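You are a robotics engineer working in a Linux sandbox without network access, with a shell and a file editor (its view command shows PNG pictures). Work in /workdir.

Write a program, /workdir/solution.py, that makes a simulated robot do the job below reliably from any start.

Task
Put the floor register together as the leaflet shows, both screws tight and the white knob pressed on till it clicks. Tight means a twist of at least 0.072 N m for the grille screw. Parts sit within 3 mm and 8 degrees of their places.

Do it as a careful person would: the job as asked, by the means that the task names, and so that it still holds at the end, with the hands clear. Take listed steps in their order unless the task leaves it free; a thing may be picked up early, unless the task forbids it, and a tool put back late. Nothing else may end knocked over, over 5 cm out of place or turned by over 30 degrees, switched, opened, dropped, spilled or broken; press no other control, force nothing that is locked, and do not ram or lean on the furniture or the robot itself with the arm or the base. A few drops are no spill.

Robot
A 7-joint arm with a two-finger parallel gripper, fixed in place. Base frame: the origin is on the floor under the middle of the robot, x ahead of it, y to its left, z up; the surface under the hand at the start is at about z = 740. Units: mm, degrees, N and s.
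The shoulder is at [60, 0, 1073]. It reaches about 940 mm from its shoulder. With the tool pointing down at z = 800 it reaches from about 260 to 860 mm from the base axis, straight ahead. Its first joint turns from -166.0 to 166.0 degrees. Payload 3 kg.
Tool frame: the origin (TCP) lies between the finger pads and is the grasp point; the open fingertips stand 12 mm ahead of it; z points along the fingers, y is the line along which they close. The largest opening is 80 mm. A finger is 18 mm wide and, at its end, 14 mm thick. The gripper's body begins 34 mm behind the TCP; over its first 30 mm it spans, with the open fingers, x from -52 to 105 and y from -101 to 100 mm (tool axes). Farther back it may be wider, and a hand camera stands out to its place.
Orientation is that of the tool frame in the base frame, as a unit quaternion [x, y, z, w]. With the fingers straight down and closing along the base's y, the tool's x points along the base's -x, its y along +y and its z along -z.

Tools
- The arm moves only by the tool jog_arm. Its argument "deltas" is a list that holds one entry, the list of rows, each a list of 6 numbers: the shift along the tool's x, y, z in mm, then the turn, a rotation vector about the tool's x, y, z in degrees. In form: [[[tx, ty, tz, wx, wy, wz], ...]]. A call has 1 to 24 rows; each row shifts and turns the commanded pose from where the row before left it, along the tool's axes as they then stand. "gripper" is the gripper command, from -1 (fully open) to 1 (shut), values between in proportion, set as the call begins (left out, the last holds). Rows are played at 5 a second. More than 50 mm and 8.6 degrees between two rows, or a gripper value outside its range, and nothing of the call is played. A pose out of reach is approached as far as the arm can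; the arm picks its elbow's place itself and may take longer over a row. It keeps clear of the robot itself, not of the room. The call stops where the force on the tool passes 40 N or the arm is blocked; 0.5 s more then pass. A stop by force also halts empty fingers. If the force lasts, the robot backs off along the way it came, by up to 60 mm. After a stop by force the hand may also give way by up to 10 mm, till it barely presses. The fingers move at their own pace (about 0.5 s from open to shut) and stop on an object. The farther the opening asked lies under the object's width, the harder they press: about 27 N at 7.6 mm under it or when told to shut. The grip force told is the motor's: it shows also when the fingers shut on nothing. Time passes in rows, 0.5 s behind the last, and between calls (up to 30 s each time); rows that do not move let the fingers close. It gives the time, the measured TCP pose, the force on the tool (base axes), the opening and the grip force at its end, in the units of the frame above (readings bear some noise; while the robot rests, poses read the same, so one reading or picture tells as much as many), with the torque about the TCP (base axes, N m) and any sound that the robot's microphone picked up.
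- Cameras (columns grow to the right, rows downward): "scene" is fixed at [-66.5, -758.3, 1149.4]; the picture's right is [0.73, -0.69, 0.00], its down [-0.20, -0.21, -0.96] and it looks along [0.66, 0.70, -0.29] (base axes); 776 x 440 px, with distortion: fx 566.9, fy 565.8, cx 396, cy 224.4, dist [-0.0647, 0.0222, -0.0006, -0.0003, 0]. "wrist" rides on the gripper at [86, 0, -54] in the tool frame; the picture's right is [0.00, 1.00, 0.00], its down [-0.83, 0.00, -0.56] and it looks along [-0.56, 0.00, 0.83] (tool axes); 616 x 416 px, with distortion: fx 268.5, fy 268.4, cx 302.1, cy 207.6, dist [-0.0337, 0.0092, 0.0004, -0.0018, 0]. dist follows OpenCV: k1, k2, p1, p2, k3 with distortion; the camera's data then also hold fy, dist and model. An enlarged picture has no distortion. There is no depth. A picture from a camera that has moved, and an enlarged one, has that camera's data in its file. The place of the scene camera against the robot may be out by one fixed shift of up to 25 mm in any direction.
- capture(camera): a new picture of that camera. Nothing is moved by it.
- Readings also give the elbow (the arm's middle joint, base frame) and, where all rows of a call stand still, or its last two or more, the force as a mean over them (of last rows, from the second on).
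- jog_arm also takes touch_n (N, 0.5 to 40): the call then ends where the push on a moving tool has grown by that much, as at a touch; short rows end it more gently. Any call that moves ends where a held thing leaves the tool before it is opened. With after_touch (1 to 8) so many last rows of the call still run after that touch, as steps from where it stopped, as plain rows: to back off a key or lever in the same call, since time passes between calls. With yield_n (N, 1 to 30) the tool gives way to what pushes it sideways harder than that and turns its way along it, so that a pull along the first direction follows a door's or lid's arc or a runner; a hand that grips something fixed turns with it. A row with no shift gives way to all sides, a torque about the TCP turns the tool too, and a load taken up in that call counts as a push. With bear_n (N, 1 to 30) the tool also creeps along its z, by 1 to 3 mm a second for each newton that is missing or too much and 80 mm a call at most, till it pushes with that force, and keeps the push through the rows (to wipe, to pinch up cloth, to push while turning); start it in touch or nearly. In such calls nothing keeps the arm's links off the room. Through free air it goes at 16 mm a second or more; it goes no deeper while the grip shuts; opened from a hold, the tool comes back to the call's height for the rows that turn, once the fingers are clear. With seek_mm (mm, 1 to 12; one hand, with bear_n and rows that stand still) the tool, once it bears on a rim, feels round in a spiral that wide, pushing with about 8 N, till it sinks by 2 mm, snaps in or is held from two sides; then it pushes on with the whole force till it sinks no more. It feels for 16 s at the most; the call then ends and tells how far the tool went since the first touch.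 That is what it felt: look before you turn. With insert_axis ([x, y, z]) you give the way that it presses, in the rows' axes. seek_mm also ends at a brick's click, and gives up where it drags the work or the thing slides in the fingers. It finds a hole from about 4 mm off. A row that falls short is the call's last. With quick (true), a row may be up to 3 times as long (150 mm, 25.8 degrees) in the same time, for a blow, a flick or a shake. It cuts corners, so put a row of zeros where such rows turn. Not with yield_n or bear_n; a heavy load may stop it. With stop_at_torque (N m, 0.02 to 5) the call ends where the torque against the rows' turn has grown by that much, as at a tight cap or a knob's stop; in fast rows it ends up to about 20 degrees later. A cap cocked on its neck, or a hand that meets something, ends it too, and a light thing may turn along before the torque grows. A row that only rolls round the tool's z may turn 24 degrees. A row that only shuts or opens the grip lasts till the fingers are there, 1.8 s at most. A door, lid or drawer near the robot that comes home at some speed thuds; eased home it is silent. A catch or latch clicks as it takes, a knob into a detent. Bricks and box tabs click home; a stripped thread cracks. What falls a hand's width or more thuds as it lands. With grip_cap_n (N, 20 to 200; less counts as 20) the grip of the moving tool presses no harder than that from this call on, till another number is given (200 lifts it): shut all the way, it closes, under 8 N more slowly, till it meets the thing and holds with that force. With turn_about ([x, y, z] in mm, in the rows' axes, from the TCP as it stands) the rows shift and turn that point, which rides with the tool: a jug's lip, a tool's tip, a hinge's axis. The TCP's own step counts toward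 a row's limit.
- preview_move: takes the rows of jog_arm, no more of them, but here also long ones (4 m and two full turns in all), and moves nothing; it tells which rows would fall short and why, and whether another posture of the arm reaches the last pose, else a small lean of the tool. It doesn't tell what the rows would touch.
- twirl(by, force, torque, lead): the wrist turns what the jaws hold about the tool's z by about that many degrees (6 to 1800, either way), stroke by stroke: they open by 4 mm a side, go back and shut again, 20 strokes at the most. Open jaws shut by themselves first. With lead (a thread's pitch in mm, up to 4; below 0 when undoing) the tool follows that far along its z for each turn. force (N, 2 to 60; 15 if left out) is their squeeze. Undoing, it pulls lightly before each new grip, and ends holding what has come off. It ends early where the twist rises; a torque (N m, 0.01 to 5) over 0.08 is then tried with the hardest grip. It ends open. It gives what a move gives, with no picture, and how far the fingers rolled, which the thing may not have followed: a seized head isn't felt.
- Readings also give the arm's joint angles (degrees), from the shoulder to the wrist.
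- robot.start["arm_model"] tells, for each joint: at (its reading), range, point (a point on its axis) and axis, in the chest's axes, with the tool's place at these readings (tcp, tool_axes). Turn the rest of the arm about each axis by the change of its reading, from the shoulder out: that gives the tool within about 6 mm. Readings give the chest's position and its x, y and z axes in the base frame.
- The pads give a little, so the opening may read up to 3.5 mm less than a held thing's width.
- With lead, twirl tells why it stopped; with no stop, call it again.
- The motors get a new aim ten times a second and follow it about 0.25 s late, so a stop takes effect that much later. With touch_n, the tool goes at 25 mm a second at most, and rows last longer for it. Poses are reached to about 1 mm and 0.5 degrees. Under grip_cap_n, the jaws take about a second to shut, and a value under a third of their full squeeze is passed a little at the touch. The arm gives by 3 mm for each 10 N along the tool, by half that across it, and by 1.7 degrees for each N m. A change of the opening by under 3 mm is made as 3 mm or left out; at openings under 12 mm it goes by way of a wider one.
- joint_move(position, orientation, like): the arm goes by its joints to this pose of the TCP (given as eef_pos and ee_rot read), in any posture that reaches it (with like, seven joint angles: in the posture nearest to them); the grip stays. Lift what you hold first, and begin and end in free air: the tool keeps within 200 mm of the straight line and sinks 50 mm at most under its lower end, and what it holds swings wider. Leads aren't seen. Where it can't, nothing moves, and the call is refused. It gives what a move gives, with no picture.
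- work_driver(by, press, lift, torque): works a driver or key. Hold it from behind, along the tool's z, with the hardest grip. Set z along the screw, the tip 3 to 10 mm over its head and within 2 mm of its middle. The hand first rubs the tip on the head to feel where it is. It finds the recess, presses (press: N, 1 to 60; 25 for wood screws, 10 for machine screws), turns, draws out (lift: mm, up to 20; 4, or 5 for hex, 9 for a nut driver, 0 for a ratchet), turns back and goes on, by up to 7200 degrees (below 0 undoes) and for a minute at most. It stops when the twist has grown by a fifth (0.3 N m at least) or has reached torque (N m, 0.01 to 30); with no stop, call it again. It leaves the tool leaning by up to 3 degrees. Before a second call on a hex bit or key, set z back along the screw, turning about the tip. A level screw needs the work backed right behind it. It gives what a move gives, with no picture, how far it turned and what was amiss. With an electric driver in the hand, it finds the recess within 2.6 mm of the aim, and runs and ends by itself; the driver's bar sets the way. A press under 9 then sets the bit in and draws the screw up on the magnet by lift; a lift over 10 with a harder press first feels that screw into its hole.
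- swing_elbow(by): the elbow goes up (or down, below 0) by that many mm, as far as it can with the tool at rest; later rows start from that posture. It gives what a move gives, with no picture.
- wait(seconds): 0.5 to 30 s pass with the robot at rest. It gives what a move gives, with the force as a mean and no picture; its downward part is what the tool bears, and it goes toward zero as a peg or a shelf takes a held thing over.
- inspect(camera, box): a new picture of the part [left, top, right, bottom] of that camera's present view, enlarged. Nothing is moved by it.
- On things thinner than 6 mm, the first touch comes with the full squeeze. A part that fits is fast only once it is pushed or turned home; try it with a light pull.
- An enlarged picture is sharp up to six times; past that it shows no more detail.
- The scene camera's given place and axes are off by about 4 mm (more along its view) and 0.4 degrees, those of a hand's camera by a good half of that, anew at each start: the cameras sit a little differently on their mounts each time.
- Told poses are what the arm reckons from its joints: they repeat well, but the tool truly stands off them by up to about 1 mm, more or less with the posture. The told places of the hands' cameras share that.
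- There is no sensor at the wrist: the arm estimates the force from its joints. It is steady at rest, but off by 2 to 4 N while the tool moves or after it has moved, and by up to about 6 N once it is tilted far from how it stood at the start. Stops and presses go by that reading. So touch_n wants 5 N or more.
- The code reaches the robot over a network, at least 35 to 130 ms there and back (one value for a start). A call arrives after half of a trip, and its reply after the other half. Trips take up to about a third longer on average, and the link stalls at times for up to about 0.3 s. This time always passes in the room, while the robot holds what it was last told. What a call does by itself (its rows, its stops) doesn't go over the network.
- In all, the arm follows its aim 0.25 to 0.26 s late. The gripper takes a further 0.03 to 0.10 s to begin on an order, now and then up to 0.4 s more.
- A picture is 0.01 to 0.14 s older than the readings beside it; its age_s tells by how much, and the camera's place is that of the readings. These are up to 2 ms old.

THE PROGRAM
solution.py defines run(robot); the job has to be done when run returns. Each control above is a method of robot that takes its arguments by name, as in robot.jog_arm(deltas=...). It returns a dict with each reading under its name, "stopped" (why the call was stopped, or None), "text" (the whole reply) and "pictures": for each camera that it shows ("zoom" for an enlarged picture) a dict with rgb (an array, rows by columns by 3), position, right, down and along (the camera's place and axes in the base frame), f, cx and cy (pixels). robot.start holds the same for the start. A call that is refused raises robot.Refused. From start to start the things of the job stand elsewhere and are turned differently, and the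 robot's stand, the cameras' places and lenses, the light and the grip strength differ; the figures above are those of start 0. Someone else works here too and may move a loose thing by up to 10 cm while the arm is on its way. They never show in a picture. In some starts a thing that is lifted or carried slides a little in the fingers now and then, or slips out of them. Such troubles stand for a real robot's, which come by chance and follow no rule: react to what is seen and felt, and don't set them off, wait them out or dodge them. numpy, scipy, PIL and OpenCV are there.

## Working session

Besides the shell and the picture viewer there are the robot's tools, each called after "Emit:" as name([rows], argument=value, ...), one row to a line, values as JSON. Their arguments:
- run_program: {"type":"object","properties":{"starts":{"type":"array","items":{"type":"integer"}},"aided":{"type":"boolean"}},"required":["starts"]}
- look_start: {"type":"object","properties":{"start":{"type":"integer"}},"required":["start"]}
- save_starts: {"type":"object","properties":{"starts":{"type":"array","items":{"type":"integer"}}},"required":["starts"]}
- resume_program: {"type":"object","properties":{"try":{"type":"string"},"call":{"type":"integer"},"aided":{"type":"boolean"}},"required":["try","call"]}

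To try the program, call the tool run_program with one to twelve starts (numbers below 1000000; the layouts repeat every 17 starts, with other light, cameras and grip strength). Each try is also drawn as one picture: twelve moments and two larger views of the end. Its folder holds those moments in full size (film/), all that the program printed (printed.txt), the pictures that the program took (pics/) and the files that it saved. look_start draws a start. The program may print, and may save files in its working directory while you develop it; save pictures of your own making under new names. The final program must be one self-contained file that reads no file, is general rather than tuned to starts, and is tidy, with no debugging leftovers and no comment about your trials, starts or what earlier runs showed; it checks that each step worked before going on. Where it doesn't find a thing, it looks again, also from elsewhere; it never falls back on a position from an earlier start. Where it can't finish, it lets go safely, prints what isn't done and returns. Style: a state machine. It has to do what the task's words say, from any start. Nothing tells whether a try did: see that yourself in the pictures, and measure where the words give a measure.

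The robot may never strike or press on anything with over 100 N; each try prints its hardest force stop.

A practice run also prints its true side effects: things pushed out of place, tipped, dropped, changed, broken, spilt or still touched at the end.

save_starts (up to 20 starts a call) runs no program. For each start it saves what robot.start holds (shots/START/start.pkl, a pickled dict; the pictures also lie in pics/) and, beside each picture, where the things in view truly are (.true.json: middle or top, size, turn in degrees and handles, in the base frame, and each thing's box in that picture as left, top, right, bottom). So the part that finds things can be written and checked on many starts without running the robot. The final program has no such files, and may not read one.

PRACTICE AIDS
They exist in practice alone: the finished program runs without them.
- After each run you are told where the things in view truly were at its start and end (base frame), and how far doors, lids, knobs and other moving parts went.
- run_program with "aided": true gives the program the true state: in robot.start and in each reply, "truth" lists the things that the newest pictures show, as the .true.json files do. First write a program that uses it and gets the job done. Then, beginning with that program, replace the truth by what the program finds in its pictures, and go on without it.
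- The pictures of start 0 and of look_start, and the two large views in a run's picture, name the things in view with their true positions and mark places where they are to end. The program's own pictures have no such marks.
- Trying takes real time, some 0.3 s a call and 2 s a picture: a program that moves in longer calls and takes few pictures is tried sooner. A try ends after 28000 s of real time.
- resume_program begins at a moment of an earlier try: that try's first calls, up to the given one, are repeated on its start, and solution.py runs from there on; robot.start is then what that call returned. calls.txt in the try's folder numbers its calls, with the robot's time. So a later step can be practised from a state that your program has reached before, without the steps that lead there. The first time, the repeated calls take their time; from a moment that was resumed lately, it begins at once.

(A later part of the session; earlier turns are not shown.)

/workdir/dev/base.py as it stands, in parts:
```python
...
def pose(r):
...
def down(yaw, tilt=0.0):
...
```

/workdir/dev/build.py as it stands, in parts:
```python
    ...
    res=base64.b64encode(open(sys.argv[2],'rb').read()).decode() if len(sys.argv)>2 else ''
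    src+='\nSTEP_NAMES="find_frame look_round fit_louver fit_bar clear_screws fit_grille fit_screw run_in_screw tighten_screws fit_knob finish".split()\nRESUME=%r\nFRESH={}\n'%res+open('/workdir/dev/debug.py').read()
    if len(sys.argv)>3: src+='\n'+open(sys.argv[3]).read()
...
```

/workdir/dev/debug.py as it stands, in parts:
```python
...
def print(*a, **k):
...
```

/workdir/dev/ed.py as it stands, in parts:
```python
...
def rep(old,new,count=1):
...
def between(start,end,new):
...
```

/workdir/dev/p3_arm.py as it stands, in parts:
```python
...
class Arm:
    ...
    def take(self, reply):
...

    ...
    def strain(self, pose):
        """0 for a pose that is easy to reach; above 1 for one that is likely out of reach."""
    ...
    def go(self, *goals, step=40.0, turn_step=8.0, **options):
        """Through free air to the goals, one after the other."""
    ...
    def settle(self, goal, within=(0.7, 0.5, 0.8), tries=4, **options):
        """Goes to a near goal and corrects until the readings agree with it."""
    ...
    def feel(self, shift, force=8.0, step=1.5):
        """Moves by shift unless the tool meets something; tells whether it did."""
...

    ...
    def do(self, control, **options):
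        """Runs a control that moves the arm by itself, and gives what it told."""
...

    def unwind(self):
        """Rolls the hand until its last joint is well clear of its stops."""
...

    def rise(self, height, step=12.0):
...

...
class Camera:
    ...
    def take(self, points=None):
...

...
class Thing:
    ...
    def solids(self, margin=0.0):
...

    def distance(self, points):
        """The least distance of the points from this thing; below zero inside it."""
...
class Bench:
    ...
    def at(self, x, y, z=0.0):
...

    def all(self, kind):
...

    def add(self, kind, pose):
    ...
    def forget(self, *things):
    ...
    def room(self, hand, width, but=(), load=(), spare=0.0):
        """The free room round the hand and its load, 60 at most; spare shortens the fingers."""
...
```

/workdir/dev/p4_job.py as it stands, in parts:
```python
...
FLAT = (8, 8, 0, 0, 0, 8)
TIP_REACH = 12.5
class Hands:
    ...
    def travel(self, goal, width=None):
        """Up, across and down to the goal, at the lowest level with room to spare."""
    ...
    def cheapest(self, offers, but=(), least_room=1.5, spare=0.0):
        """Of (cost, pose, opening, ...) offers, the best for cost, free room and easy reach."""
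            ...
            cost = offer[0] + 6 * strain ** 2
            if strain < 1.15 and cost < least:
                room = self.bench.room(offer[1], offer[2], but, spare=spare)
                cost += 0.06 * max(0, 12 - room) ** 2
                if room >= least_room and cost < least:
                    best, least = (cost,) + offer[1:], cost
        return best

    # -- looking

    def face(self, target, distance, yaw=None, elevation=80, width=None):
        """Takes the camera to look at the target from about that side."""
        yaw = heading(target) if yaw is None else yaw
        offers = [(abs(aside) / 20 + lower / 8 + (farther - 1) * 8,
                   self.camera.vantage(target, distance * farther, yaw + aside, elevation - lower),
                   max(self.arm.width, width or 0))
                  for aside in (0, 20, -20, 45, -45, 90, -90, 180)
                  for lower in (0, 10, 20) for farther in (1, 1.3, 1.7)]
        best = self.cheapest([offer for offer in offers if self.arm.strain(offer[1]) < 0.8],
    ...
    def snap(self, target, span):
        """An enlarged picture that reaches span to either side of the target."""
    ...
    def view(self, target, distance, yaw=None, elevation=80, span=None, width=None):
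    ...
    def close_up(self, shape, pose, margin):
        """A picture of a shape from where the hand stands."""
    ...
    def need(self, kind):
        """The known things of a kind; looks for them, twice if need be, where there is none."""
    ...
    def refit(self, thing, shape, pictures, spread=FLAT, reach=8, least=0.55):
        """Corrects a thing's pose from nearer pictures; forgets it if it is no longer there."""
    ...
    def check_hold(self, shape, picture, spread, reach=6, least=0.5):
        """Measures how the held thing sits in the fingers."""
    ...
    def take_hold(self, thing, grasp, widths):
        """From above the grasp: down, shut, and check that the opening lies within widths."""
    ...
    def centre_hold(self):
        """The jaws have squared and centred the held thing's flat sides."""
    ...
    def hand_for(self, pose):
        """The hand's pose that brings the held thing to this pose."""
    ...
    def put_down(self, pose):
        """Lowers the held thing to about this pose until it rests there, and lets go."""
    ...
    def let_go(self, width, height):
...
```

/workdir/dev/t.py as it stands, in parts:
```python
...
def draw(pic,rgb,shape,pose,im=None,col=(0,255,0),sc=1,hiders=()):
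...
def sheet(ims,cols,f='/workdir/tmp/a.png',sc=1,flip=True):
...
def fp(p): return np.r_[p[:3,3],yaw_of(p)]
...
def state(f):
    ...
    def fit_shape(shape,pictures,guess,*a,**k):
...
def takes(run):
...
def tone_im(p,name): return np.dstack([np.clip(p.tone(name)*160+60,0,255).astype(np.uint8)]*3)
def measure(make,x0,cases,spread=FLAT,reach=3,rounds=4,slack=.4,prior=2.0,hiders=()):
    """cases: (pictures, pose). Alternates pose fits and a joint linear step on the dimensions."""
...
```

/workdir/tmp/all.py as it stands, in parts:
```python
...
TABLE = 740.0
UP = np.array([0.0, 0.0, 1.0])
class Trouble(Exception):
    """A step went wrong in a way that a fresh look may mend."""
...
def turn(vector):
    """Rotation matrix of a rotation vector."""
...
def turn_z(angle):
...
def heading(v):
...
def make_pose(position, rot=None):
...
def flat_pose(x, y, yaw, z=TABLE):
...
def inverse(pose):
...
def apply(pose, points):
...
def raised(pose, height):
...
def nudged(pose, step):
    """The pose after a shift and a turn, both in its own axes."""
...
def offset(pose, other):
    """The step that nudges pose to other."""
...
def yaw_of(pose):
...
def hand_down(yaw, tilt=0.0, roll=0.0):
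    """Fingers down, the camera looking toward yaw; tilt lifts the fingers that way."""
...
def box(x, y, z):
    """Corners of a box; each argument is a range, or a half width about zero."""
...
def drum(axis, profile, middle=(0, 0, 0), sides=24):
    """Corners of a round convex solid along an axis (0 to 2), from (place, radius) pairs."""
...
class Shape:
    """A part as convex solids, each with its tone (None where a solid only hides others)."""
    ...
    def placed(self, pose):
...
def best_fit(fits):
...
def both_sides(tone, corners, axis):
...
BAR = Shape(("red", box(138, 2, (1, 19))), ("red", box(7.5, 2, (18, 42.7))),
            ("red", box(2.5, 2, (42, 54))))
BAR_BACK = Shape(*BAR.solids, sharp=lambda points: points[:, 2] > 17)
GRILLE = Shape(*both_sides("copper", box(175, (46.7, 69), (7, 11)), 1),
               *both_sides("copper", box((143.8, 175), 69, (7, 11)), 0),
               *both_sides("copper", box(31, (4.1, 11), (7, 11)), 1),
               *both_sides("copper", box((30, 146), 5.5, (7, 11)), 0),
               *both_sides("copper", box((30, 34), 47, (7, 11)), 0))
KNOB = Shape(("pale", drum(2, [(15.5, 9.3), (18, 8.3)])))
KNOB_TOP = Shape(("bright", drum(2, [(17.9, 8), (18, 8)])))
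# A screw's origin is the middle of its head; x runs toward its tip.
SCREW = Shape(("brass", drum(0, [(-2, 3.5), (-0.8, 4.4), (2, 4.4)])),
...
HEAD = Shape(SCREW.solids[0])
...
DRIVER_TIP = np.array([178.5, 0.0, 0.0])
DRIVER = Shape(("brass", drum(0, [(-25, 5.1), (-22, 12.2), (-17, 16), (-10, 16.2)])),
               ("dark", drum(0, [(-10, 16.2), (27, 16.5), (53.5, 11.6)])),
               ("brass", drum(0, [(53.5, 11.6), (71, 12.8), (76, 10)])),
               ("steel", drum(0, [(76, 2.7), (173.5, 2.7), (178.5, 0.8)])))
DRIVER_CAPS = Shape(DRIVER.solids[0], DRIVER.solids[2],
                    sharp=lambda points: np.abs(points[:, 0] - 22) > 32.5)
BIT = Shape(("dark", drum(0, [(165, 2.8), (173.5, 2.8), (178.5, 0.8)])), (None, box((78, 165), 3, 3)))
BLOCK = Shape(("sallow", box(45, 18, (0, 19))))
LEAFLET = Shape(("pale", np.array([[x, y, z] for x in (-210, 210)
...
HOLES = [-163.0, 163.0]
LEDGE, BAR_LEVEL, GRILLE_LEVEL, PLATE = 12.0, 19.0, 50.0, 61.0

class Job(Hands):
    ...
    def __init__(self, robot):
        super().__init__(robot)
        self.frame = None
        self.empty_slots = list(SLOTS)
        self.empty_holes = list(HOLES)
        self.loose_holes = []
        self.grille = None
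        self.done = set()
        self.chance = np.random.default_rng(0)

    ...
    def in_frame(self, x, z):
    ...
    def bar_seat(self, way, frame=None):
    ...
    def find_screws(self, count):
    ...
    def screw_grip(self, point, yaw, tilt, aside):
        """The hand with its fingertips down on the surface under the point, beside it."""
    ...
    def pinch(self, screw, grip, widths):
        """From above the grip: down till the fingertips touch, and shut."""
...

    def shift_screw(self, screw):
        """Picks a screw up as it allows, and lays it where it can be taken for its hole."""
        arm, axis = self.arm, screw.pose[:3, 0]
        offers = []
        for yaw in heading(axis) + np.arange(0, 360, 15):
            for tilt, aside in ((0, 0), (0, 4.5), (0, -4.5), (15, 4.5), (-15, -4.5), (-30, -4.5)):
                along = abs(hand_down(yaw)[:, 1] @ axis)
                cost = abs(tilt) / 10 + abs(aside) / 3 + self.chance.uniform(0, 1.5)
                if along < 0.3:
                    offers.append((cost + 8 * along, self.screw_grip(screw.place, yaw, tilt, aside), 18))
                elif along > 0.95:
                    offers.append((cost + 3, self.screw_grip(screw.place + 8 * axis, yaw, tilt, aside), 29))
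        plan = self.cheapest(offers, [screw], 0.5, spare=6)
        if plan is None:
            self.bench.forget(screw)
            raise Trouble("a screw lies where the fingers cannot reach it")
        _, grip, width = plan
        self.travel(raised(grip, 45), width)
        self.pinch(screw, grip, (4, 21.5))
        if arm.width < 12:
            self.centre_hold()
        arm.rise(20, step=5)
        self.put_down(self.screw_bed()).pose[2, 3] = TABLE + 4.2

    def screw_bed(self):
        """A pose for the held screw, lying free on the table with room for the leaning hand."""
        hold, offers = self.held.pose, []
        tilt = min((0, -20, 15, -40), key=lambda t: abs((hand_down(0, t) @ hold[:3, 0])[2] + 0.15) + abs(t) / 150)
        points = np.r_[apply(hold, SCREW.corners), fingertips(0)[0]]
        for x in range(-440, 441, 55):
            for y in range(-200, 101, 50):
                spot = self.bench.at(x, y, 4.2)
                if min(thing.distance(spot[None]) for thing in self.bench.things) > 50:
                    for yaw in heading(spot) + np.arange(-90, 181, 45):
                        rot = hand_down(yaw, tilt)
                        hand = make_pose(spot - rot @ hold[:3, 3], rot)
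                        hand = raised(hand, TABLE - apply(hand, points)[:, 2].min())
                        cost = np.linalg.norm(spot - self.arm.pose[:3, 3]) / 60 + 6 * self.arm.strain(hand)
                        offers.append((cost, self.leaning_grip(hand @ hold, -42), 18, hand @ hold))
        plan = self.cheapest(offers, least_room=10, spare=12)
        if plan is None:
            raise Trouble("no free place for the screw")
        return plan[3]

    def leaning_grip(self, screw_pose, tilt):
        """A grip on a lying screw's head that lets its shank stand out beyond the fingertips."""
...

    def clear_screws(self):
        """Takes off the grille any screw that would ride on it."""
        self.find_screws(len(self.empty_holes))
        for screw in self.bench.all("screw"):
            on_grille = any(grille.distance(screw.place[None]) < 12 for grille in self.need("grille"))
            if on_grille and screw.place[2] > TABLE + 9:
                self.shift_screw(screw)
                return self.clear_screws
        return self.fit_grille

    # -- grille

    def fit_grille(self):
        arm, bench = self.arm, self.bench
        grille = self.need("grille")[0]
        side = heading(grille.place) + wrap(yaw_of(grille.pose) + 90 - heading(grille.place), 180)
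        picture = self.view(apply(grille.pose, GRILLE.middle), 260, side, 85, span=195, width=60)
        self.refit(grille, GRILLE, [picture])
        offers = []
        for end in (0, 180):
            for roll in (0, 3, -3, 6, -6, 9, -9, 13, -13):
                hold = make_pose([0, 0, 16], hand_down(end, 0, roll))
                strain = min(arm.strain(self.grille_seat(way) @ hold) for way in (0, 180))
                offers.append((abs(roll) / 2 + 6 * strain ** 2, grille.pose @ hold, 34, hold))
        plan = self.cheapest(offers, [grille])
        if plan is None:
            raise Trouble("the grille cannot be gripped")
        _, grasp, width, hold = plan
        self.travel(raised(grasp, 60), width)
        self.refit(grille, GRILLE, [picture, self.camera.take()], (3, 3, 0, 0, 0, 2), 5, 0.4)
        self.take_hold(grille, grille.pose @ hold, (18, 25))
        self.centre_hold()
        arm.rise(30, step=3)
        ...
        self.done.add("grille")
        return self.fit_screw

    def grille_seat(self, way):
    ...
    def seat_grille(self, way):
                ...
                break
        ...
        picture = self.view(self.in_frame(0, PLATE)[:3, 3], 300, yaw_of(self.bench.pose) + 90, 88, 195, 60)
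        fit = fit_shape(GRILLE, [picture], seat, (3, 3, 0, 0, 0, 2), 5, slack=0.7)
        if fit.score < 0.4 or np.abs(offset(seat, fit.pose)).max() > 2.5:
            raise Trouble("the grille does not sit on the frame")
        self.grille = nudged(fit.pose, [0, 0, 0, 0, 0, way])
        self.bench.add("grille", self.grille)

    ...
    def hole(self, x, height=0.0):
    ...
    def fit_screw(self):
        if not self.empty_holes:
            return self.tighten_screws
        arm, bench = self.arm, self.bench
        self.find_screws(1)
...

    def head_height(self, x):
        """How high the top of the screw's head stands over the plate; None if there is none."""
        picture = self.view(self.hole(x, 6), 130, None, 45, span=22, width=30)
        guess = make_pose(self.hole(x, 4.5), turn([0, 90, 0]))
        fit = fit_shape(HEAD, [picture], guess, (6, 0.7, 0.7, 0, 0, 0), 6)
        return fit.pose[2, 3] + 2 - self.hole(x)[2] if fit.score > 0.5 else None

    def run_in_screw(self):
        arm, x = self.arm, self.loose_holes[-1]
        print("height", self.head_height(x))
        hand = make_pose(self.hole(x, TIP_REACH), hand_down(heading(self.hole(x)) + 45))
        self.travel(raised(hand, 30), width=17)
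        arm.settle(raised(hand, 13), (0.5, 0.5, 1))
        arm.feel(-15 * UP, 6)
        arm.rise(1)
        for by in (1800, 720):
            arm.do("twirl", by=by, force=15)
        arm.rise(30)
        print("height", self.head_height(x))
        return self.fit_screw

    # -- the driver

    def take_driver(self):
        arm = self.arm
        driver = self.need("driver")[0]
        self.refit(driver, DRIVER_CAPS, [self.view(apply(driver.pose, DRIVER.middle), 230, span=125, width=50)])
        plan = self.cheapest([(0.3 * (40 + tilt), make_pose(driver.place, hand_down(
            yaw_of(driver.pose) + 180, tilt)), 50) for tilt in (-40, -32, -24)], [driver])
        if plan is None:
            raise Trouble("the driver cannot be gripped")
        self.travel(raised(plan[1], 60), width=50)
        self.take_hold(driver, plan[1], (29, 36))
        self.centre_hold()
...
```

View /workdir/tmp/a.png

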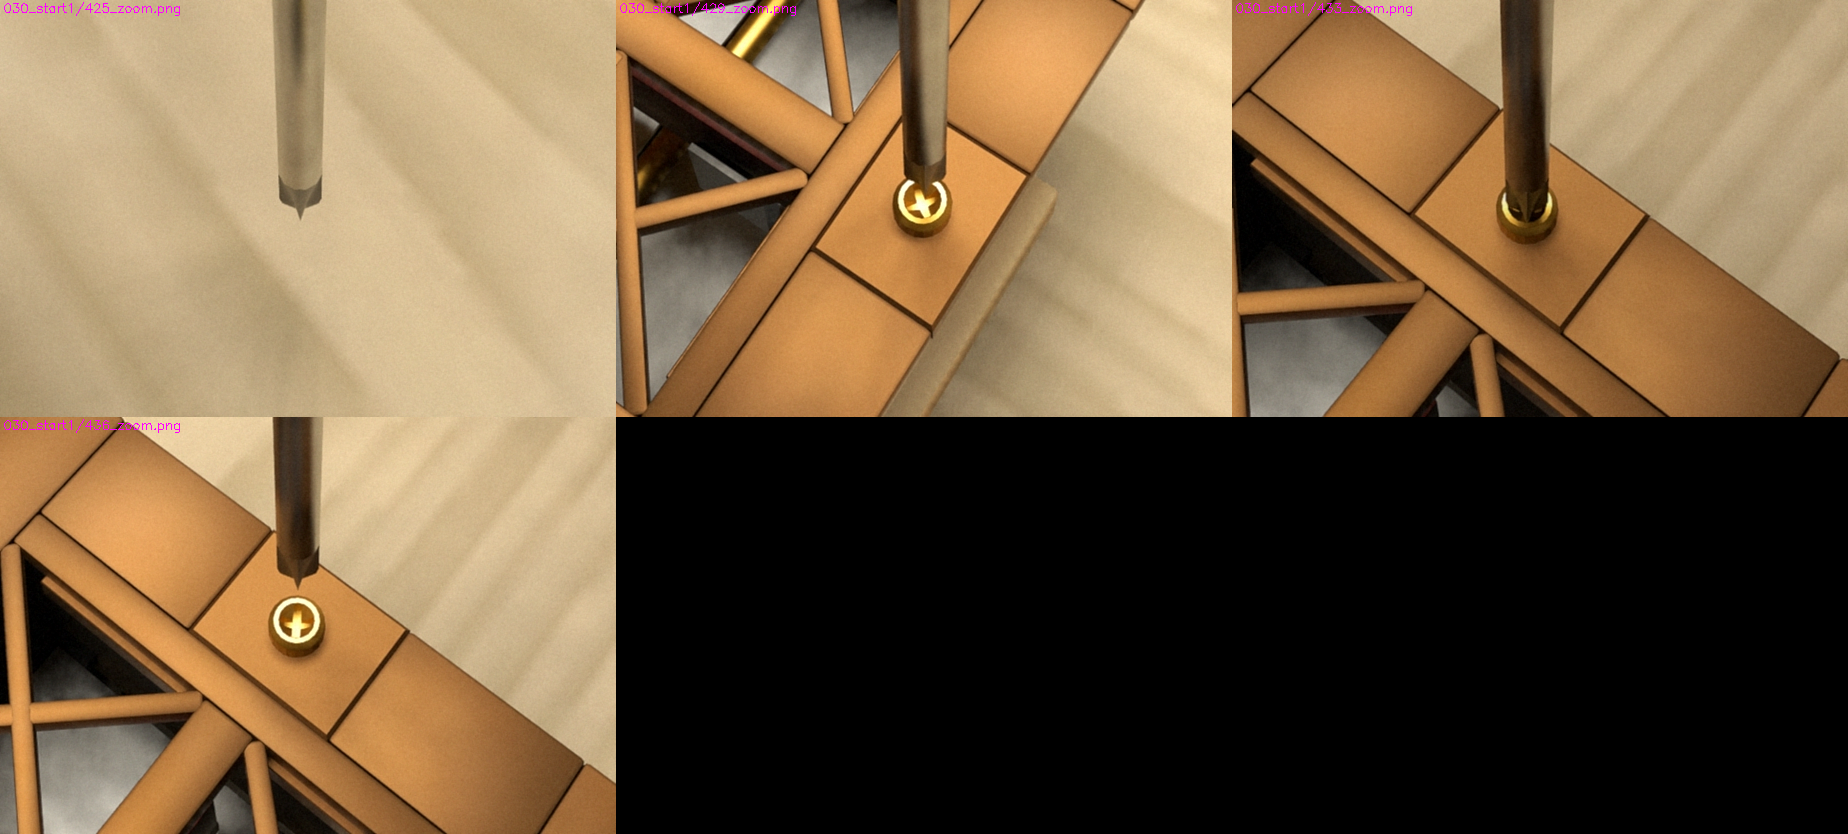

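```bash
cd /workdir && cat > tmp/e.py <<'E'
exec(open('/workdir/dev/t.py').read())
for f in ('runs/026_start1/state267.pkl','runs/026_start1/state293.pkl'):
    job=state(f); screw=job.bench.all('screw')[0]; axis=screw.pose[:3,0]; print(f)
    for dy in (90,-90,0,180):
      for tilt in (0,15,25,35,-15,-25,-35,-42):
        row=[]
        for aside in (-6,-4.5,0,4.5,6):
            g=job.screw_grip(screw.place+(8*axis if dy in (90,-90) else 0),heading(axis)+dy,tilt,aside)
            row.append(round(job.bench.room(g,29 if dy in(90,-90) else 18,[screw],spare=6),1))
        if max(row)>-3: print(dy,tilt,row,round(job.arm.strain(g),2))
E
python3 tmp/e.py
```

```text
runs/026_start1/state267.pkl
90 0 [0.5, 0.2, -3.5, -6.0, -6.0] 0
90 15 [1.4, -0.1, -2.7, -3.2, -4.2] 0
-90 -15 [-4.2, -3.2, -2.7, -0.1, 1.4] 0.29
-90 -25 [-3.0, -3.0, -1.3, 1.1, 2.4] 0.72
-90 -35 [-1.6, -1.6, 0.2, 0.9, 2.0] 1.43
-90 -42 [-1.5, -0.6, -0.0, 1.7, 1.7] 1.87
runs/026_start1/state293.pkl
90 15 [1.4, -0.1, -2.7, -4.3, -4.3] 0
90 25 [np.float64(1.4), 1.1, -1.3, -3.0, -3.0] 0.66
-90 -15 [-4.3, -4.3, -2.7, -0.1, 1.4] 0.29
-90 -25 [-3.0, -3.0, -1.3, 1.1, 2.4] 0.72
-90 -35 [-1.6, -1.6, 0.2, 0.9, 2.0] 1.43
-90 -42 [-1.5, -0.6, -0.0, 2.1, 2.5] 1.87
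```

```bash
cd /workdir && cat > tmp/e.py <<'E'
exec(open('/workdir/dev/t.py').read())
T=takes(26); P={p.call:p for p in T}; print([(p.call,p.who) for p in T])
job=state('runs/026_start1/state267.pkl'); g=job.bench.all('grille')[0]
RIM=Shape(('copper',box(175,69,(7,11))))
for calls in ([270],[273],[270,273]):
    f=fit_shape(RIM,[P[c] for c in calls],g.pose,FLAT,8,slack=.8); print(fp(f.pose),f.score,f.count)
seat=job.grille_seat(180)
f=fit_shape(RIM,[P[293]],seat,FLAT,5,slack=.8); print(fp(f.pose),f.score,f.count)
f=fit_shape(RIM,[P[293]],seat,(3,3,3,0,0,2),5,slack=.8); print(fp(f.pose),f.score,f.count)
p=P[284]; pose=make_pose([544.53,51.23,818.35],turn_z(89.9))
def make(a,b,c,d,e,h,i,j):
    return Shape(*both_sides("copper", box(175, (47, a), (7, 11)), 1),*both_sides("copper", box(146, (b, 50), (c, 11)), 1),
               *both_sides("copper", box(31, (4.1, 11), (d, 11)), 1),
               *both_sides("copper", box((30, 146), e, (h, 11)), 0),
               *both_sides("copper", box((i, 34), 47, (j, 11)), 0))
x,poses=measure(make,[69,46.7,1,7,5.5,7,30,7],[([p],pose),([P[273]],g.pose),([P[270]],g.pose)],spread=(3,3,1,2,2,2),slack=.5,prior=1.5)
print([fp(q) for q in poses])
sheet([draw(p,p.rgb,make(*x),poses[0],sc=1),draw(P[273],P[273].rgb,make(*x),poses[1],sc=1),tone_im(p,'copper')],3,sc=1)
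E
python3 tmp/e.py
```

```text
[(221, 'snap'), (224, 'fit_bar'), (234, 'seat_bar'), (245, 'snap'), (248, 'snap'), (250, 'snap'), (253, 'snap'), (256, 'snap'), (259, 'snap'), (261, 'snap'), (264, 'snap'), (267, 'snap'), (270, 'snap'), (273, 'fit_grille'), (284, 'seat_grille'), (293, 'snap'), (296, 'snap'), (299, 'snap'), (304, 'snap'), (307, 'snap'), (310, 'snap'), (324, 'snap'), (332, 'snap'), (341, 'snap')]
[354.38  72.4  740.   -87.78] 0.5125 400
[354.39  76.79 740.   -88.51] 0.5448275862068965 145
[354.18  74.58 740.   -87.75] 0.5616942909760589 543
[544.39  50.88 790.    89.48] 0.5725 400
[544.49  52.02 787.67  89.8 ] 0.9875 400
0 [68.86 47.06  1.43  7.78  5.37  6.14 30.16  6.87] [0.42, 0.66, 0.73]
1 [68.85 46.94  2.54  7.96  5.32  6.3  30.2   6.85] [0.42, 0.76, 0.77]
2 [68.84 47.03  2.69  8.04  5.28  6.4  30.23  6.86] [0.52, 0.84, 0.76]
3 [68.84 47.16  2.59  8.13  5.26  6.48 30.24  6.87] [0.6, 0.85, 0.76]
[array([544.42,  51.29, 818.53,  89.76]), array([354.68,  72.43, 738.76, -87.69]), array([353.96,  73.36, 738.36, -87.79])]
```

View /workdir/tmp/a.png

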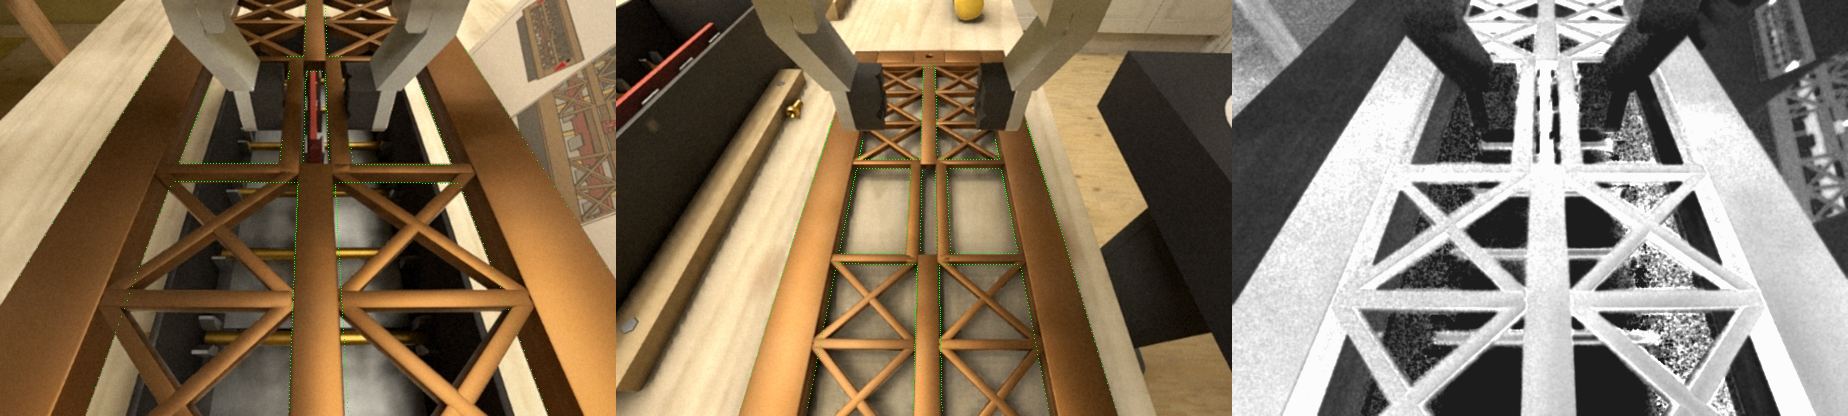

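```bash
cd /workdir && cat > tmp/e.py <<'E'
exec(open('/workdir/dev/ed.py').read())
between('GRILLE = Shape(*both','KNOB = Shape','''GRILLE = Shape(*both_sides("copper", box(174.5, (47, 68.8), (7, 11)), 1),
               *both_sides("copper", box(146, (47, 50), (2, 11)), 1),
               *both_sides("copper", box((143.8, 174.5), 68.8, (7, 11)), 0),
               *both_sides("copper", box(31, (4.1, 11), (8, 11)), 1),
               *both_sides("copper", box((30, 146), 5.3, (6.5, 11)), 0),
               *both_sides("copper", box((30.2, 34), 47, (7, 11)), 0))
GRILLE_RIM = Shape(("copper", box(174.3, 68.7, (7, 11))))
''')
rep('''BIT = Shape(("dark", drum(0, [(165, 2.8), (173.5, 2.8), (178.5, 0.8)])), (None, box((78, 165), 3, 3)))
''','''DRIVER_NOSE = Shape((None, DRIVER.solids[1][1]), DRIVER.solids[2], (None, box((76, 163), 3, 3)),
                    ("dark", drum(0, [(165, 2.8), (172, 2.8), (178.5, 0.6)])))
''')
rep('''BAR_BACK = Shape(*BAR.solids, sharp=lambda points: points[:, 2] > 17)
''','''BAR_BACK = Shape(*BAR.solids, sharp=lambda points: points[:, 2] > 17)
STEM = Shape(("red", box(3, 2, (42, 53))), sharp=lambda points: points[:, 2] > 44)
''')
rep('''        self.refit(grille, GRILLE, [picture])
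''','''        self.refit(grille, GRILLE_RIM, [picture], (8, 8, 1.5, 0, 0, 8))
''')
rep('''self.refit(grille, GRILLE, [picture, self.camera.take()], (3, 3, 0, 0, 0, 2), 5, 0.4)''',
    '''self.refit(grille, GRILLE, [self.camera.take()], (2, 2, 1, 0, 0, 0.5), 4, 0.4)''')
rep('''        fit = fit_shape(GRILLE, [picture], seat, (3, 3, 0, 0, 0, 2), 5, slack=0.7)
        if fit.score < 0.4 or np.abs(offset(seat, fit.pose)).max() > 2.5:
            raise Trouble("the grille does not sit on the frame")
        self.grille = nudged(fit.pose, [0, 0, 0, 0, 0, way])
''','''        fit = fit_shape(GRILLE_RIM, [picture], seat, (3, 3, 1, 0, 0, 2), 5, slack=0.8)
        miss = offset(seat, fit.pose)
        if fit.score < 0.5 or np.abs(miss).max() > 3:
            raise Trouble("the grille does not sit on the frame")
        self.grille = nudged(seat, miss * [1, 1, 0, 0, 0, 1] + [0, 0, 0, 0, 0, way])
''')
# screws
between('    def shift_screw(self, screw):','    def screw_bed(','''    def plan_shift(self, screw):
        """(cost, grip, opening): any grip on a screw, across its head or from end to end."""
        axis, offers = screw.pose[:3, 0], []
        for yaw in heading(axis) + np.arange(0, 360, 15):
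            along = abs(hand_down(yaw)[:, 1] @ axis)
            for tilt, aside in itertools.product((0, 15, -15, 25, -28), (0, 4, -4, 6, -6)):
                cost = abs(tilt) / 10 + aside ** 2 / 12 + self.chance.uniform(0, 1.5)
                if along < 0.3:
                    offers.append((cost + 8 * along, self.screw_grip(screw.place, yaw, tilt, aside), 18))
                elif along > 0.97:
                    offers.append((cost + 3, self.screw_grip(screw.place + 8 * axis, yaw, tilt, aside), 29))
        return self.cheapest(offers, [screw], 0.5, spare=6)

    def shift_screw(self, screw, plan):
        """Lays a screw where it can be taken for its hole."""
        _, grip, width = plan
        self.travel(raised(grip, 45), width)
        self.pinch(screw, grip, (4, 21.5))
        if self.arm.width < 12:
            self.centre_hold()
        self.arm.rise(20, step=5)
        self.put_down(self.screw_bed()).pose[2, 3] = TABLE + 4.2

''')
between('    def clear_screws(self):','    # -- grille','''    def clear_screws(self):
        """Moves aside any screw that would ride on the grille or be roofed over by it."""
        self.find_screws(len(self.empty_holes))
        grille, frame = self.need("grille")[0], self.bench.all("frame")[0]
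        for screw in self.bench.all("screw"):
            riding = grille.distance(screw.place[None]) < 12 and screw.place[2] > TABLE + 9
            plan = (riding or frame.distance(screw.place[None]) < 45) and self.plan_shift(screw)
            if plan:
                self.shift_screw(screw, plan)
                return self.clear_screws
        return self.fit_grille

''')
rep('''            self.shift_screw(screw)
            return self.fit_screw
''','''            plan = self.plan_shift(screw)
            if plan is None:
                bench.forget(screw)
                raise Trouble("a screw lies where the fingers cannot reach it")
            self.shift_screw(screw, plan)
            return self.fit_screw
''')
between('    def head_height(self, x):',None,'''    def head_height(self, x):
        """How high the top of the screw's head stands over the plate; None if there is none."""
        picture = self.view(self.hole(x, 8), 130, None, 45, span=26, width=30)
        fit = best_fit(fit_shape(HEAD, [picture], make_pose(self.hole(x, height), turn([0, 90, 0])),
                                 (3, lean, lean, 0, 0, 0), 4)
                       for height, lean in ((2, 0.4), (6, 0.7), (10, 1.5), (14, 2.5), (17, 2.5)))
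        return fit.pose[2, 3] + 2 - self.hole(x)[2] if fit.score > 0.55 else None

    def run_in_screw(self):
        """Turns the screw in with the fingers until its head is down."""
        arm, x = self.arm, self.loose_holes[-1]
        hand = make_pose(self.hole(x, TIP_REACH), hand_down(heading(self.hole(x)) + 45))
        for _ in range(4):
            self.travel(raised(hand, 35), width=24)
            arm.settle(raised(hand, 22), (0.5, 0.5, 1))
            arm.feel(-24 * UP, 6)
            arm.rise(1)
            for _ in range(2):
                arm.do("twirl", by=1800, force=15)
                if arm.reply["fingers rolled"] < 1700:
                    break
            arm.rise(30)
            arm.unwind()
            height = self.head_height(x)
            if height is None:
                self.empty_holes.append(self.loose_holes.pop())
                self.bench.forget(self.bench.all("head")[-1])
                return self.fit_screw
            if height < HEAD_HEIGHT + 1.2:
                return self.fit_screw
        raise Trouble("the screw does not run in")

''')
rep('''            return self.tighten_screws
''','''            return self.take_driver
''')
rep('LEDGE, BAR_LEVEL, GRILLE_LEVEL, PLATE = 12.0, 19.0, 50.0, 61.0','LEDGE, BAR_LEVEL, GRILLE_LEVEL, PLATE, KNOB_LEVEL = 12.0, 19.0, 50.0, 61.0, 63.0\nHEAD_HEIGHT, KNOB_HEIGHT = 4.0, 18.0\nTIGHT = 0.15')
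rep('''        self.grille = None
''','''        self.grille = None
        self.driver_home = None
''')
open('/workdir/dev/p7_driver.py','w').write('''    # -- tightening

    def take_driver(self):
        driver = self.need("driver")[0]
        picture = self.view(apply(driver.pose, DRIVER.middle), 230, span=125, width=50)
        self.refit(driver, DRIVER_CAPS, [picture])
        plan = self.cheapest([(0.3 * (40 + tilt), make_pose(driver.place, hand_down(
            yaw_of(driver.pose) + 180, tilt)), 50) for tilt in (-40, -32, -24, -12)], [driver])
        if plan is None:
            raise Trouble("the driver cannot be gripped")
        if self.driver_home is None:
            self.driver_home = driver.pose
        self.travel(raised(plan[1], 60), width=50)
        self.take_hold(driver, plan[1], (28, 36))
        self.centre_hold()
        self.arm.rise(30, step=5)
        return self.align_driver

    def driver_tip(self):
        return apply(self.held.pose, DRIVER_TIP)

    def driver_slant(self):
        """By how much the held driver's tip stands off the fingers' line, toward the camera."""
        return math.degrees(math.atan2(self.driver_tip()[0], self.driver_tip()[2]))

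    def propped(self, tip, yaw, lean, slant):
        """The hand's pose with the driver's tip at a point and its shaft leaning by so much."""
        reach = np.linalg.norm(self.driver_tip())
        return make_pose(tip - reach * hand_down(yaw, lean)[:, 2], hand_down(yaw, lean + slant))

    def over(self, point, yaw):
        """The upright hand with the driver's tip at the point."""
        return make_pose(point - hand_down(yaw) @ self.driver_tip(), hand_down(yaw))

    def swivelled(self, angle):
        self.held.pose = make_pose([0, 0, 0], turn([0, angle, 0])) @ self.held.pose

    def touch_table(self, hand):
        self.travel(raised(hand, 25))
        if not self.arm.feel(-40 * UP, 5):
            raise Trouble("the driver does not meet the table")

    def align_driver(self):
        """Props the tip on the table and turns the hand until the driver lines up with it."""
        arm = self.arm
        if self.held is None:
            return self.take_driver
        offers = []
        for spot in self.free_spots():
            for aside in (45, 60, 90, 120, -60, -90):
                yaw = heading(spot) + aside
                cost = (np.linalg.norm(spot - arm.pose[:3, 3]) / 150 + abs(aside - 70) / 90
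                        + 6 * arm.strain(self.over(spot, yaw)) + self.chance.uniform(0, 0.5))
                offers.append((cost, self.propped(spot, yaw, 20, self.driver_slant()), 34, spot, yaw))
        plan = self.cheapest(offers, least_room=20)
        if plan is None:
            raise Trouble("no free place to prop the driver")
        spot, yaw = plan[3:]
        for _ in range(4):
            slant = self.driver_slant()
            if abs(slant) > 3:
                lean = math.copysign(20, slant)
                self.touch_table(self.propped(spot, yaw, lean, slant))
                arm.go(make_pose(arm.aim[:3, 3], hand_down(yaw, lean * 0.93)), turn_step=3)
                self.swivelled(-slant)
                arm.rise(25, step=5)
            self.touch_table(self.over(spot, yaw))
            self.held.pose[2, 3] += arm.height - self.driver_tip()[2]
            arm.rise(45)
            guess = arm.pose @ self.held.pose
            picture = self.camera.take(apply(guess, box((60, 185), 22, 22)))
            fit = best_fit(fit_shape(DRIVER_NOSE, [picture], nudged(guess, [0, 0, 0, 0, swing, 0]),
                                     (0.3, 0.5, 1.5, 0, 3, 1), 3) for swing in (0, 1.5, -1.5, 3, -3, 6, -6))
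            if fit.score < 0.5:
                raise Trouble("the driver does not sit in the fingers as it should")
            self.held.pose = inverse(arm.pose) @ fit.pose
            if abs(self.driver_slant()) <= 3:
                return self.tighten_screw
        raise Trouble("the driver does not line up with the fingers")

    def tighten_screw(self):
        arm = self.arm
        x = min(self.loose_holes, key=lambda x: np.linalg.norm(self.hole(x) - arm.pose[:3, 3]))
        top = self.hole(x, HEAD_HEIGHT)
        plan = self.cheapest([(abs(aside - 70) / 30, self.over(top, heading(top) + aside), 34,
                               heading(top) + aside) for aside in range(-30, 151, 20)], least_room=10)
        if plan is None:
            raise Trouble("no room for the driver at the screw")
        yaw = plan[3]
        self.travel(self.over(top + 28 * UP, yaw))
        fit = fit_shape(HEAD, [self.snap(top, 22)], make_pose(top - 2 * UP, turn([0, 90, 0])),
                        (0, 3, 3, 0, 0, 0), 4, DRIVER.placed(arm.pose @ self.held.pose))
        if fit.score < 0.4:
            raise Trouble("the screw's head is not in sight")
        top = fit.pose[:3, 3] + 2 * UP
        arm.settle(self.over(top + 8 * UP, yaw), (0.6, 0.5, 1.5))
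        arm.do("work_driver", by=720, press=10, lift=4, torque=TIGHT)
        tight = "twist" in str(arm.reply["stopped"])
        arm.rise(25, step=5)
        arm.unwind()
        if not tight:
            raise Trouble("the driver did not tighten the screw")
        self.loose_holes.remove(x)
        return self.align_driver if self.loose_holes else self.return_driver

    def return_driver(self):
        """Props the tip where it lay, and swings the handle down onto the table."""
        arm, home = self.arm, self.driver_home
        tip, yaw = apply(home, DRIVER_TIP), yaw_of(home) + 180
        tip[2] = TABLE
        slant = self.driver_slant()
        self.touch_table(self.propped(tip, yaw, -40 - slant, slant))
        arm.go(*[self.propped(tip, yaw, lean, -40 - lean)
                 for lean in np.linspace(-40 - slant, -80, 12)], touch_n=25)
        self.swivelled(40 - slant)
        arm.feel(-20 * UP, 12)
        self.let_go(50, 60)
        self.bench.add("driver", home)
        return self.fit_knob

    # -- knob

    def fit_knob(self):
        arm = self.arm
        knob = self.need("knob")[0]
        plan = self.cheapest([(abs(aside - 20) / 60, make_pose(knob.place + 16 * UP, hand_down(
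            heading(knob.place) + aside)), 36) for aside in range(-90, 181, 15)], [knob])
        if plan is None:
            raise Trouble("the knob cannot be gripped")
        self.travel(raised(plan[1], 65), width=36)
        self.refit(knob, KNOB, [self.close_up(KNOB, knob.pose, 14)], (8, 8, 0, 0, 0, 0), least=0.45)
        self.take_hold(knob, make_pose(knob.place + 16 * UP, plan[1][:3, :3]), (16, 22))
        self.held.pose = make_pose(self.held.pose[:3, 3] * [1, 0, 1], np.diag([-1.0, 1.0, -1.0]))
        arm.rise(25)
        self.set_knob_on()
        self.done.add("knob")
        return self.press_knob

    def set_knob_on(self):
        arm = self.arm
        stem = self.bar_seat(0)
        yaw = min((yaw_of(stem) + aside for aside in (0, 180)),
                  key=lambda yaw: arm.strain(make_pose(stem[:3, 3], hand_down(yaw))))
        self.travel(self.hand_for(flat_pose(*stem[:2, 3], yaw, TABLE + 100)))
        for miss in ((0, 0), (1.2, 0), (-1.2, 0), (0, 1.2), (0, -1.2)):
            arm.go(self.hand_for(flat_pose(*stem[:2, 3], yaw, TABLE + 92)), step=6)
            picture = self.snap(apply(stem, [0, 0, 68]), 36)
            self.check_hold(KNOB_BODY, picture, (2, 0.5, 2, 0, 3, 0), 4, 0.0)
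            fit = fit_shape(STEM, [picture], stem, (3, 2, 0, 0, 0, 0), 4)
            if fit.score > 0.4:
                stem = fit.pose
            place = apply(stem, [*miss, 0])
            arm.settle(self.hand_for(flat_pose(*place[:2], yaw, TABLE + 76)), (0.5, 0.5, 1))
            arm.feel(-14 * UP, 8, step=1)
            if (arm.pose @ self.held.pose)[2, 3] < TABLE + 70:
                break
        else:
            raise Trouble("the knob does not go onto the stem")
        self.let_go(36, 30)
        self.bench.add("knob", flat_pose(*stem[:2, 3], yaw, TABLE + KNOB_LEVEL + 4))

    def press_knob(self):
        """Presses the knob home with the shut fingertips, harder each time, until it clicks."""
        arm, knob = self.arm, self.bench.all("knob")[0]
        home = make_pose([*knob.place[:2], TABLE + KNOB_LEVEL + KNOB_HEIGHT + TIP_REACH],
                         hand_down(yaw_of(knob.pose)))
        self.travel(raised(home, 25), width=0)
        for force, step in ((25, 1), (38, 1), (40, 3)):
            arm.settle(raised(home, 13), (0.7, 0.7, 1.5))
            arm.feel(-30 * UP, force, step)
            clicked = "snap" in str(arm.reply.get("heard"))
            arm.rise(13, step=5)
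            if clicked:
                arm.rise(30)
                return self.finish
        raise Trouble("the knob does not click")

    def finish(self):
        self.view(self.in_frame(0, PLATE)[:3, 3], 300, yaw_of(self.bench.pose) + 90, 60, 195, 60)
        return None

''')
rep('''KNOB_TOP = Shape(("bright", drum(2, [(17.9, 8), (18, 8)])))
''','''KNOB_BODY = Shape(("pale", drum(2, [(0, 9.5), (15.5, 9.3), (18, 8.3)])))
''')
rep('''        for x in range(-440, 441, 55):
            for y in range(-200, 101, 50):
                spot = self.bench.at(x, y, 4.2)
                if min(thing.distance(spot[None]) for thing in self.bench.things) > 50:
                    for yaw in heading(spot) + np.arange(-90, 181, 45):
                        rot = hand_down(yaw, tilt)
                        hand = make_pose(spot - rot @ hold[:3, 3], rot)
                        hand = raised(hand, TABLE - apply(hand, points)[:, 2].min())
                        cost = np.linalg.norm(spot - self.arm.pose[:3, 3]) / 60 + 6 * self.arm.strain(hand)
                        offers.append((cost, self.leaning_grip(hand @ hold, -42), 18, hand @ hold))
''','''        for spot in self.free_spots():
            for yaw in heading(spot) + np.arange(-90, 181, 45):
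                rot = hand_down(yaw, tilt)
                hand = make_pose(spot - rot @ hold[:3, 3], rot)
                hand = raised(hand, TABLE - apply(hand, points)[:, 2].min())
                cost = np.linalg.norm(spot - self.arm.pose[:3, 3]) / 60 + 6 * self.arm.strain(hand)
                offers.append((cost, self.leaning_grip(hand @ hold, -42), 18, hand @ hold))
''')
rep('''    # -- looking

''','''    def free_spots(self):
        spots = [self.bench.at(x, y) for x in range(-440, 441, 55) for y in range(-200, 101, 50)]
        return [spot for spot in spots
                if min(thing.distance(spot[None]) for thing in self.bench.things) > 50]

    # -- looking

''')
E
python3 tmp/e.py && sed -i 's/run_in_screw tighten_screws fit_knob finish/run_in_screw take_driver align_driver tighten_screw return_driver fit_knob press_knob finish/; s/FRESH={}/FRESH=dict(driver_home=None)/' dev/build.py && python3 dev/build.py dev runs/026_start1/state267.pkl; grep -n "^26[5-8] " runs/026_start1/calls.txt; grep -rn "heard" runs/*/printed.txt | head -3
```

```text
1853 lines
265:265 413.9 s wait
266:266 413.9 s inspect
267:267 418.4 s jog_arm
268:268 419.5 s wait
runs/011_start0/printed.txt:21:press time_s: 594.4 | eef_pos: [598.7, 49.7, 819.8] | ft_force: [-1.6, 0.2, 24.9] | torque: [-0.34, 0.13, -0.1] | grip_width: 19.0 | finger_force: 26.8 | heard: snap
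```

```bash
cd /workdir && nproc && python3 dev/build.py dev runs/026_start1/state245.pkl
```

```text
2
1853 lines
```

Emit:
resume_program(try="026_start1", call=244)

```text
start 1: the program ran to its end; ended at 1283 s after 216 calls; force stops 1, the hardest at 71 N; side effects: none; picture: runs/031_start1/film.png
truly, at the start (base frame, mm): louver middle [400.0, 294.0, 750.0], turned -92.0 degrees; louver middle [406.0, 361.0, 750.0], turned -91.0 degrees; louver middle [402.0, 431.0, 750.0], turned -89.0 degrees; louver middle [390.0, 535.0, 750.0], turned -15.0 degrees; louver middle [563.0, 535.0, 750.0], turned -54.0 degrees; louver middle [639.0, 315.0, 750.0], turned -173.0 degrees; louver middle [524.0, 323.0, 750.0], turned 179.0 degrees; tie bar middle [565.0, -329.0, 772.0], turned -91.0 degrees; floor grille middle [354.0, 72.0, 745.0], turned -88.0 degrees; grille screw middle [464.0, -22.0, 743.0], turned -169.0 degrees; grille screw middle [616.0, -395.0, 743.0], turned -72.0 degrees; slide knob middle [724.0, -288.0, 749.0], turned 21.0 degrees; register frame middle [545.0, 50.0, 768.0], turned -90.0 degrees
truly, at the end (base frame, mm): louver middle [544.0, 49.0, 762.0], turned -90.0 degrees; louver middle [544.0, 91.0, 762.0], turned -90.0 degrees; louver middle [544.0, 133.0, 762.0], turned -90.0 degrees; louver middle [544.0, -77.0, 762.0], turned -90.0 degrees; louver middle [544.0, 7.0, 762.0], turned -90.0 degrees; louver middle [544.0, -35.0, 762.0], turned -90.0 degrees; tie bar middle [544.0, 49.0, 786.0], turned -90.0 degrees; floor grille middle [544.0, 50.0, 795.0], turned 90.0 degrees; grille screw middle [465.0, -31.0, 743.0], turned -167.0 degrees; grille screw middle [540.0, -112.0, 801.0], turned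 -22.0 degrees; slide knob middle [724.0, -288.0, 749.0], turned 21.0 degrees; screw block middle [490.0, -240.0, 749.0], turned -90.0 degrees; register frame middle [544.0, 49.0, 768.0], turned -90.0 degrees; slotted block middle [565.0, -329.0, 749.0], turned -91.0 degrees; leaflet middle [795.0, 43.0, 873.0], turned -91.0 degrees; cross screwdriver middle [329.0, -291.0, 755.0], turned -85.0 degrees
clear_screws: the fingers missed the screw
clear_screws: something is in the way of the screw
run_in_screw: the screw does not run in
run_in_screw: the screw does not run in
calls 461 pics 32 sim 1283s real 2395s cpu 8s
```

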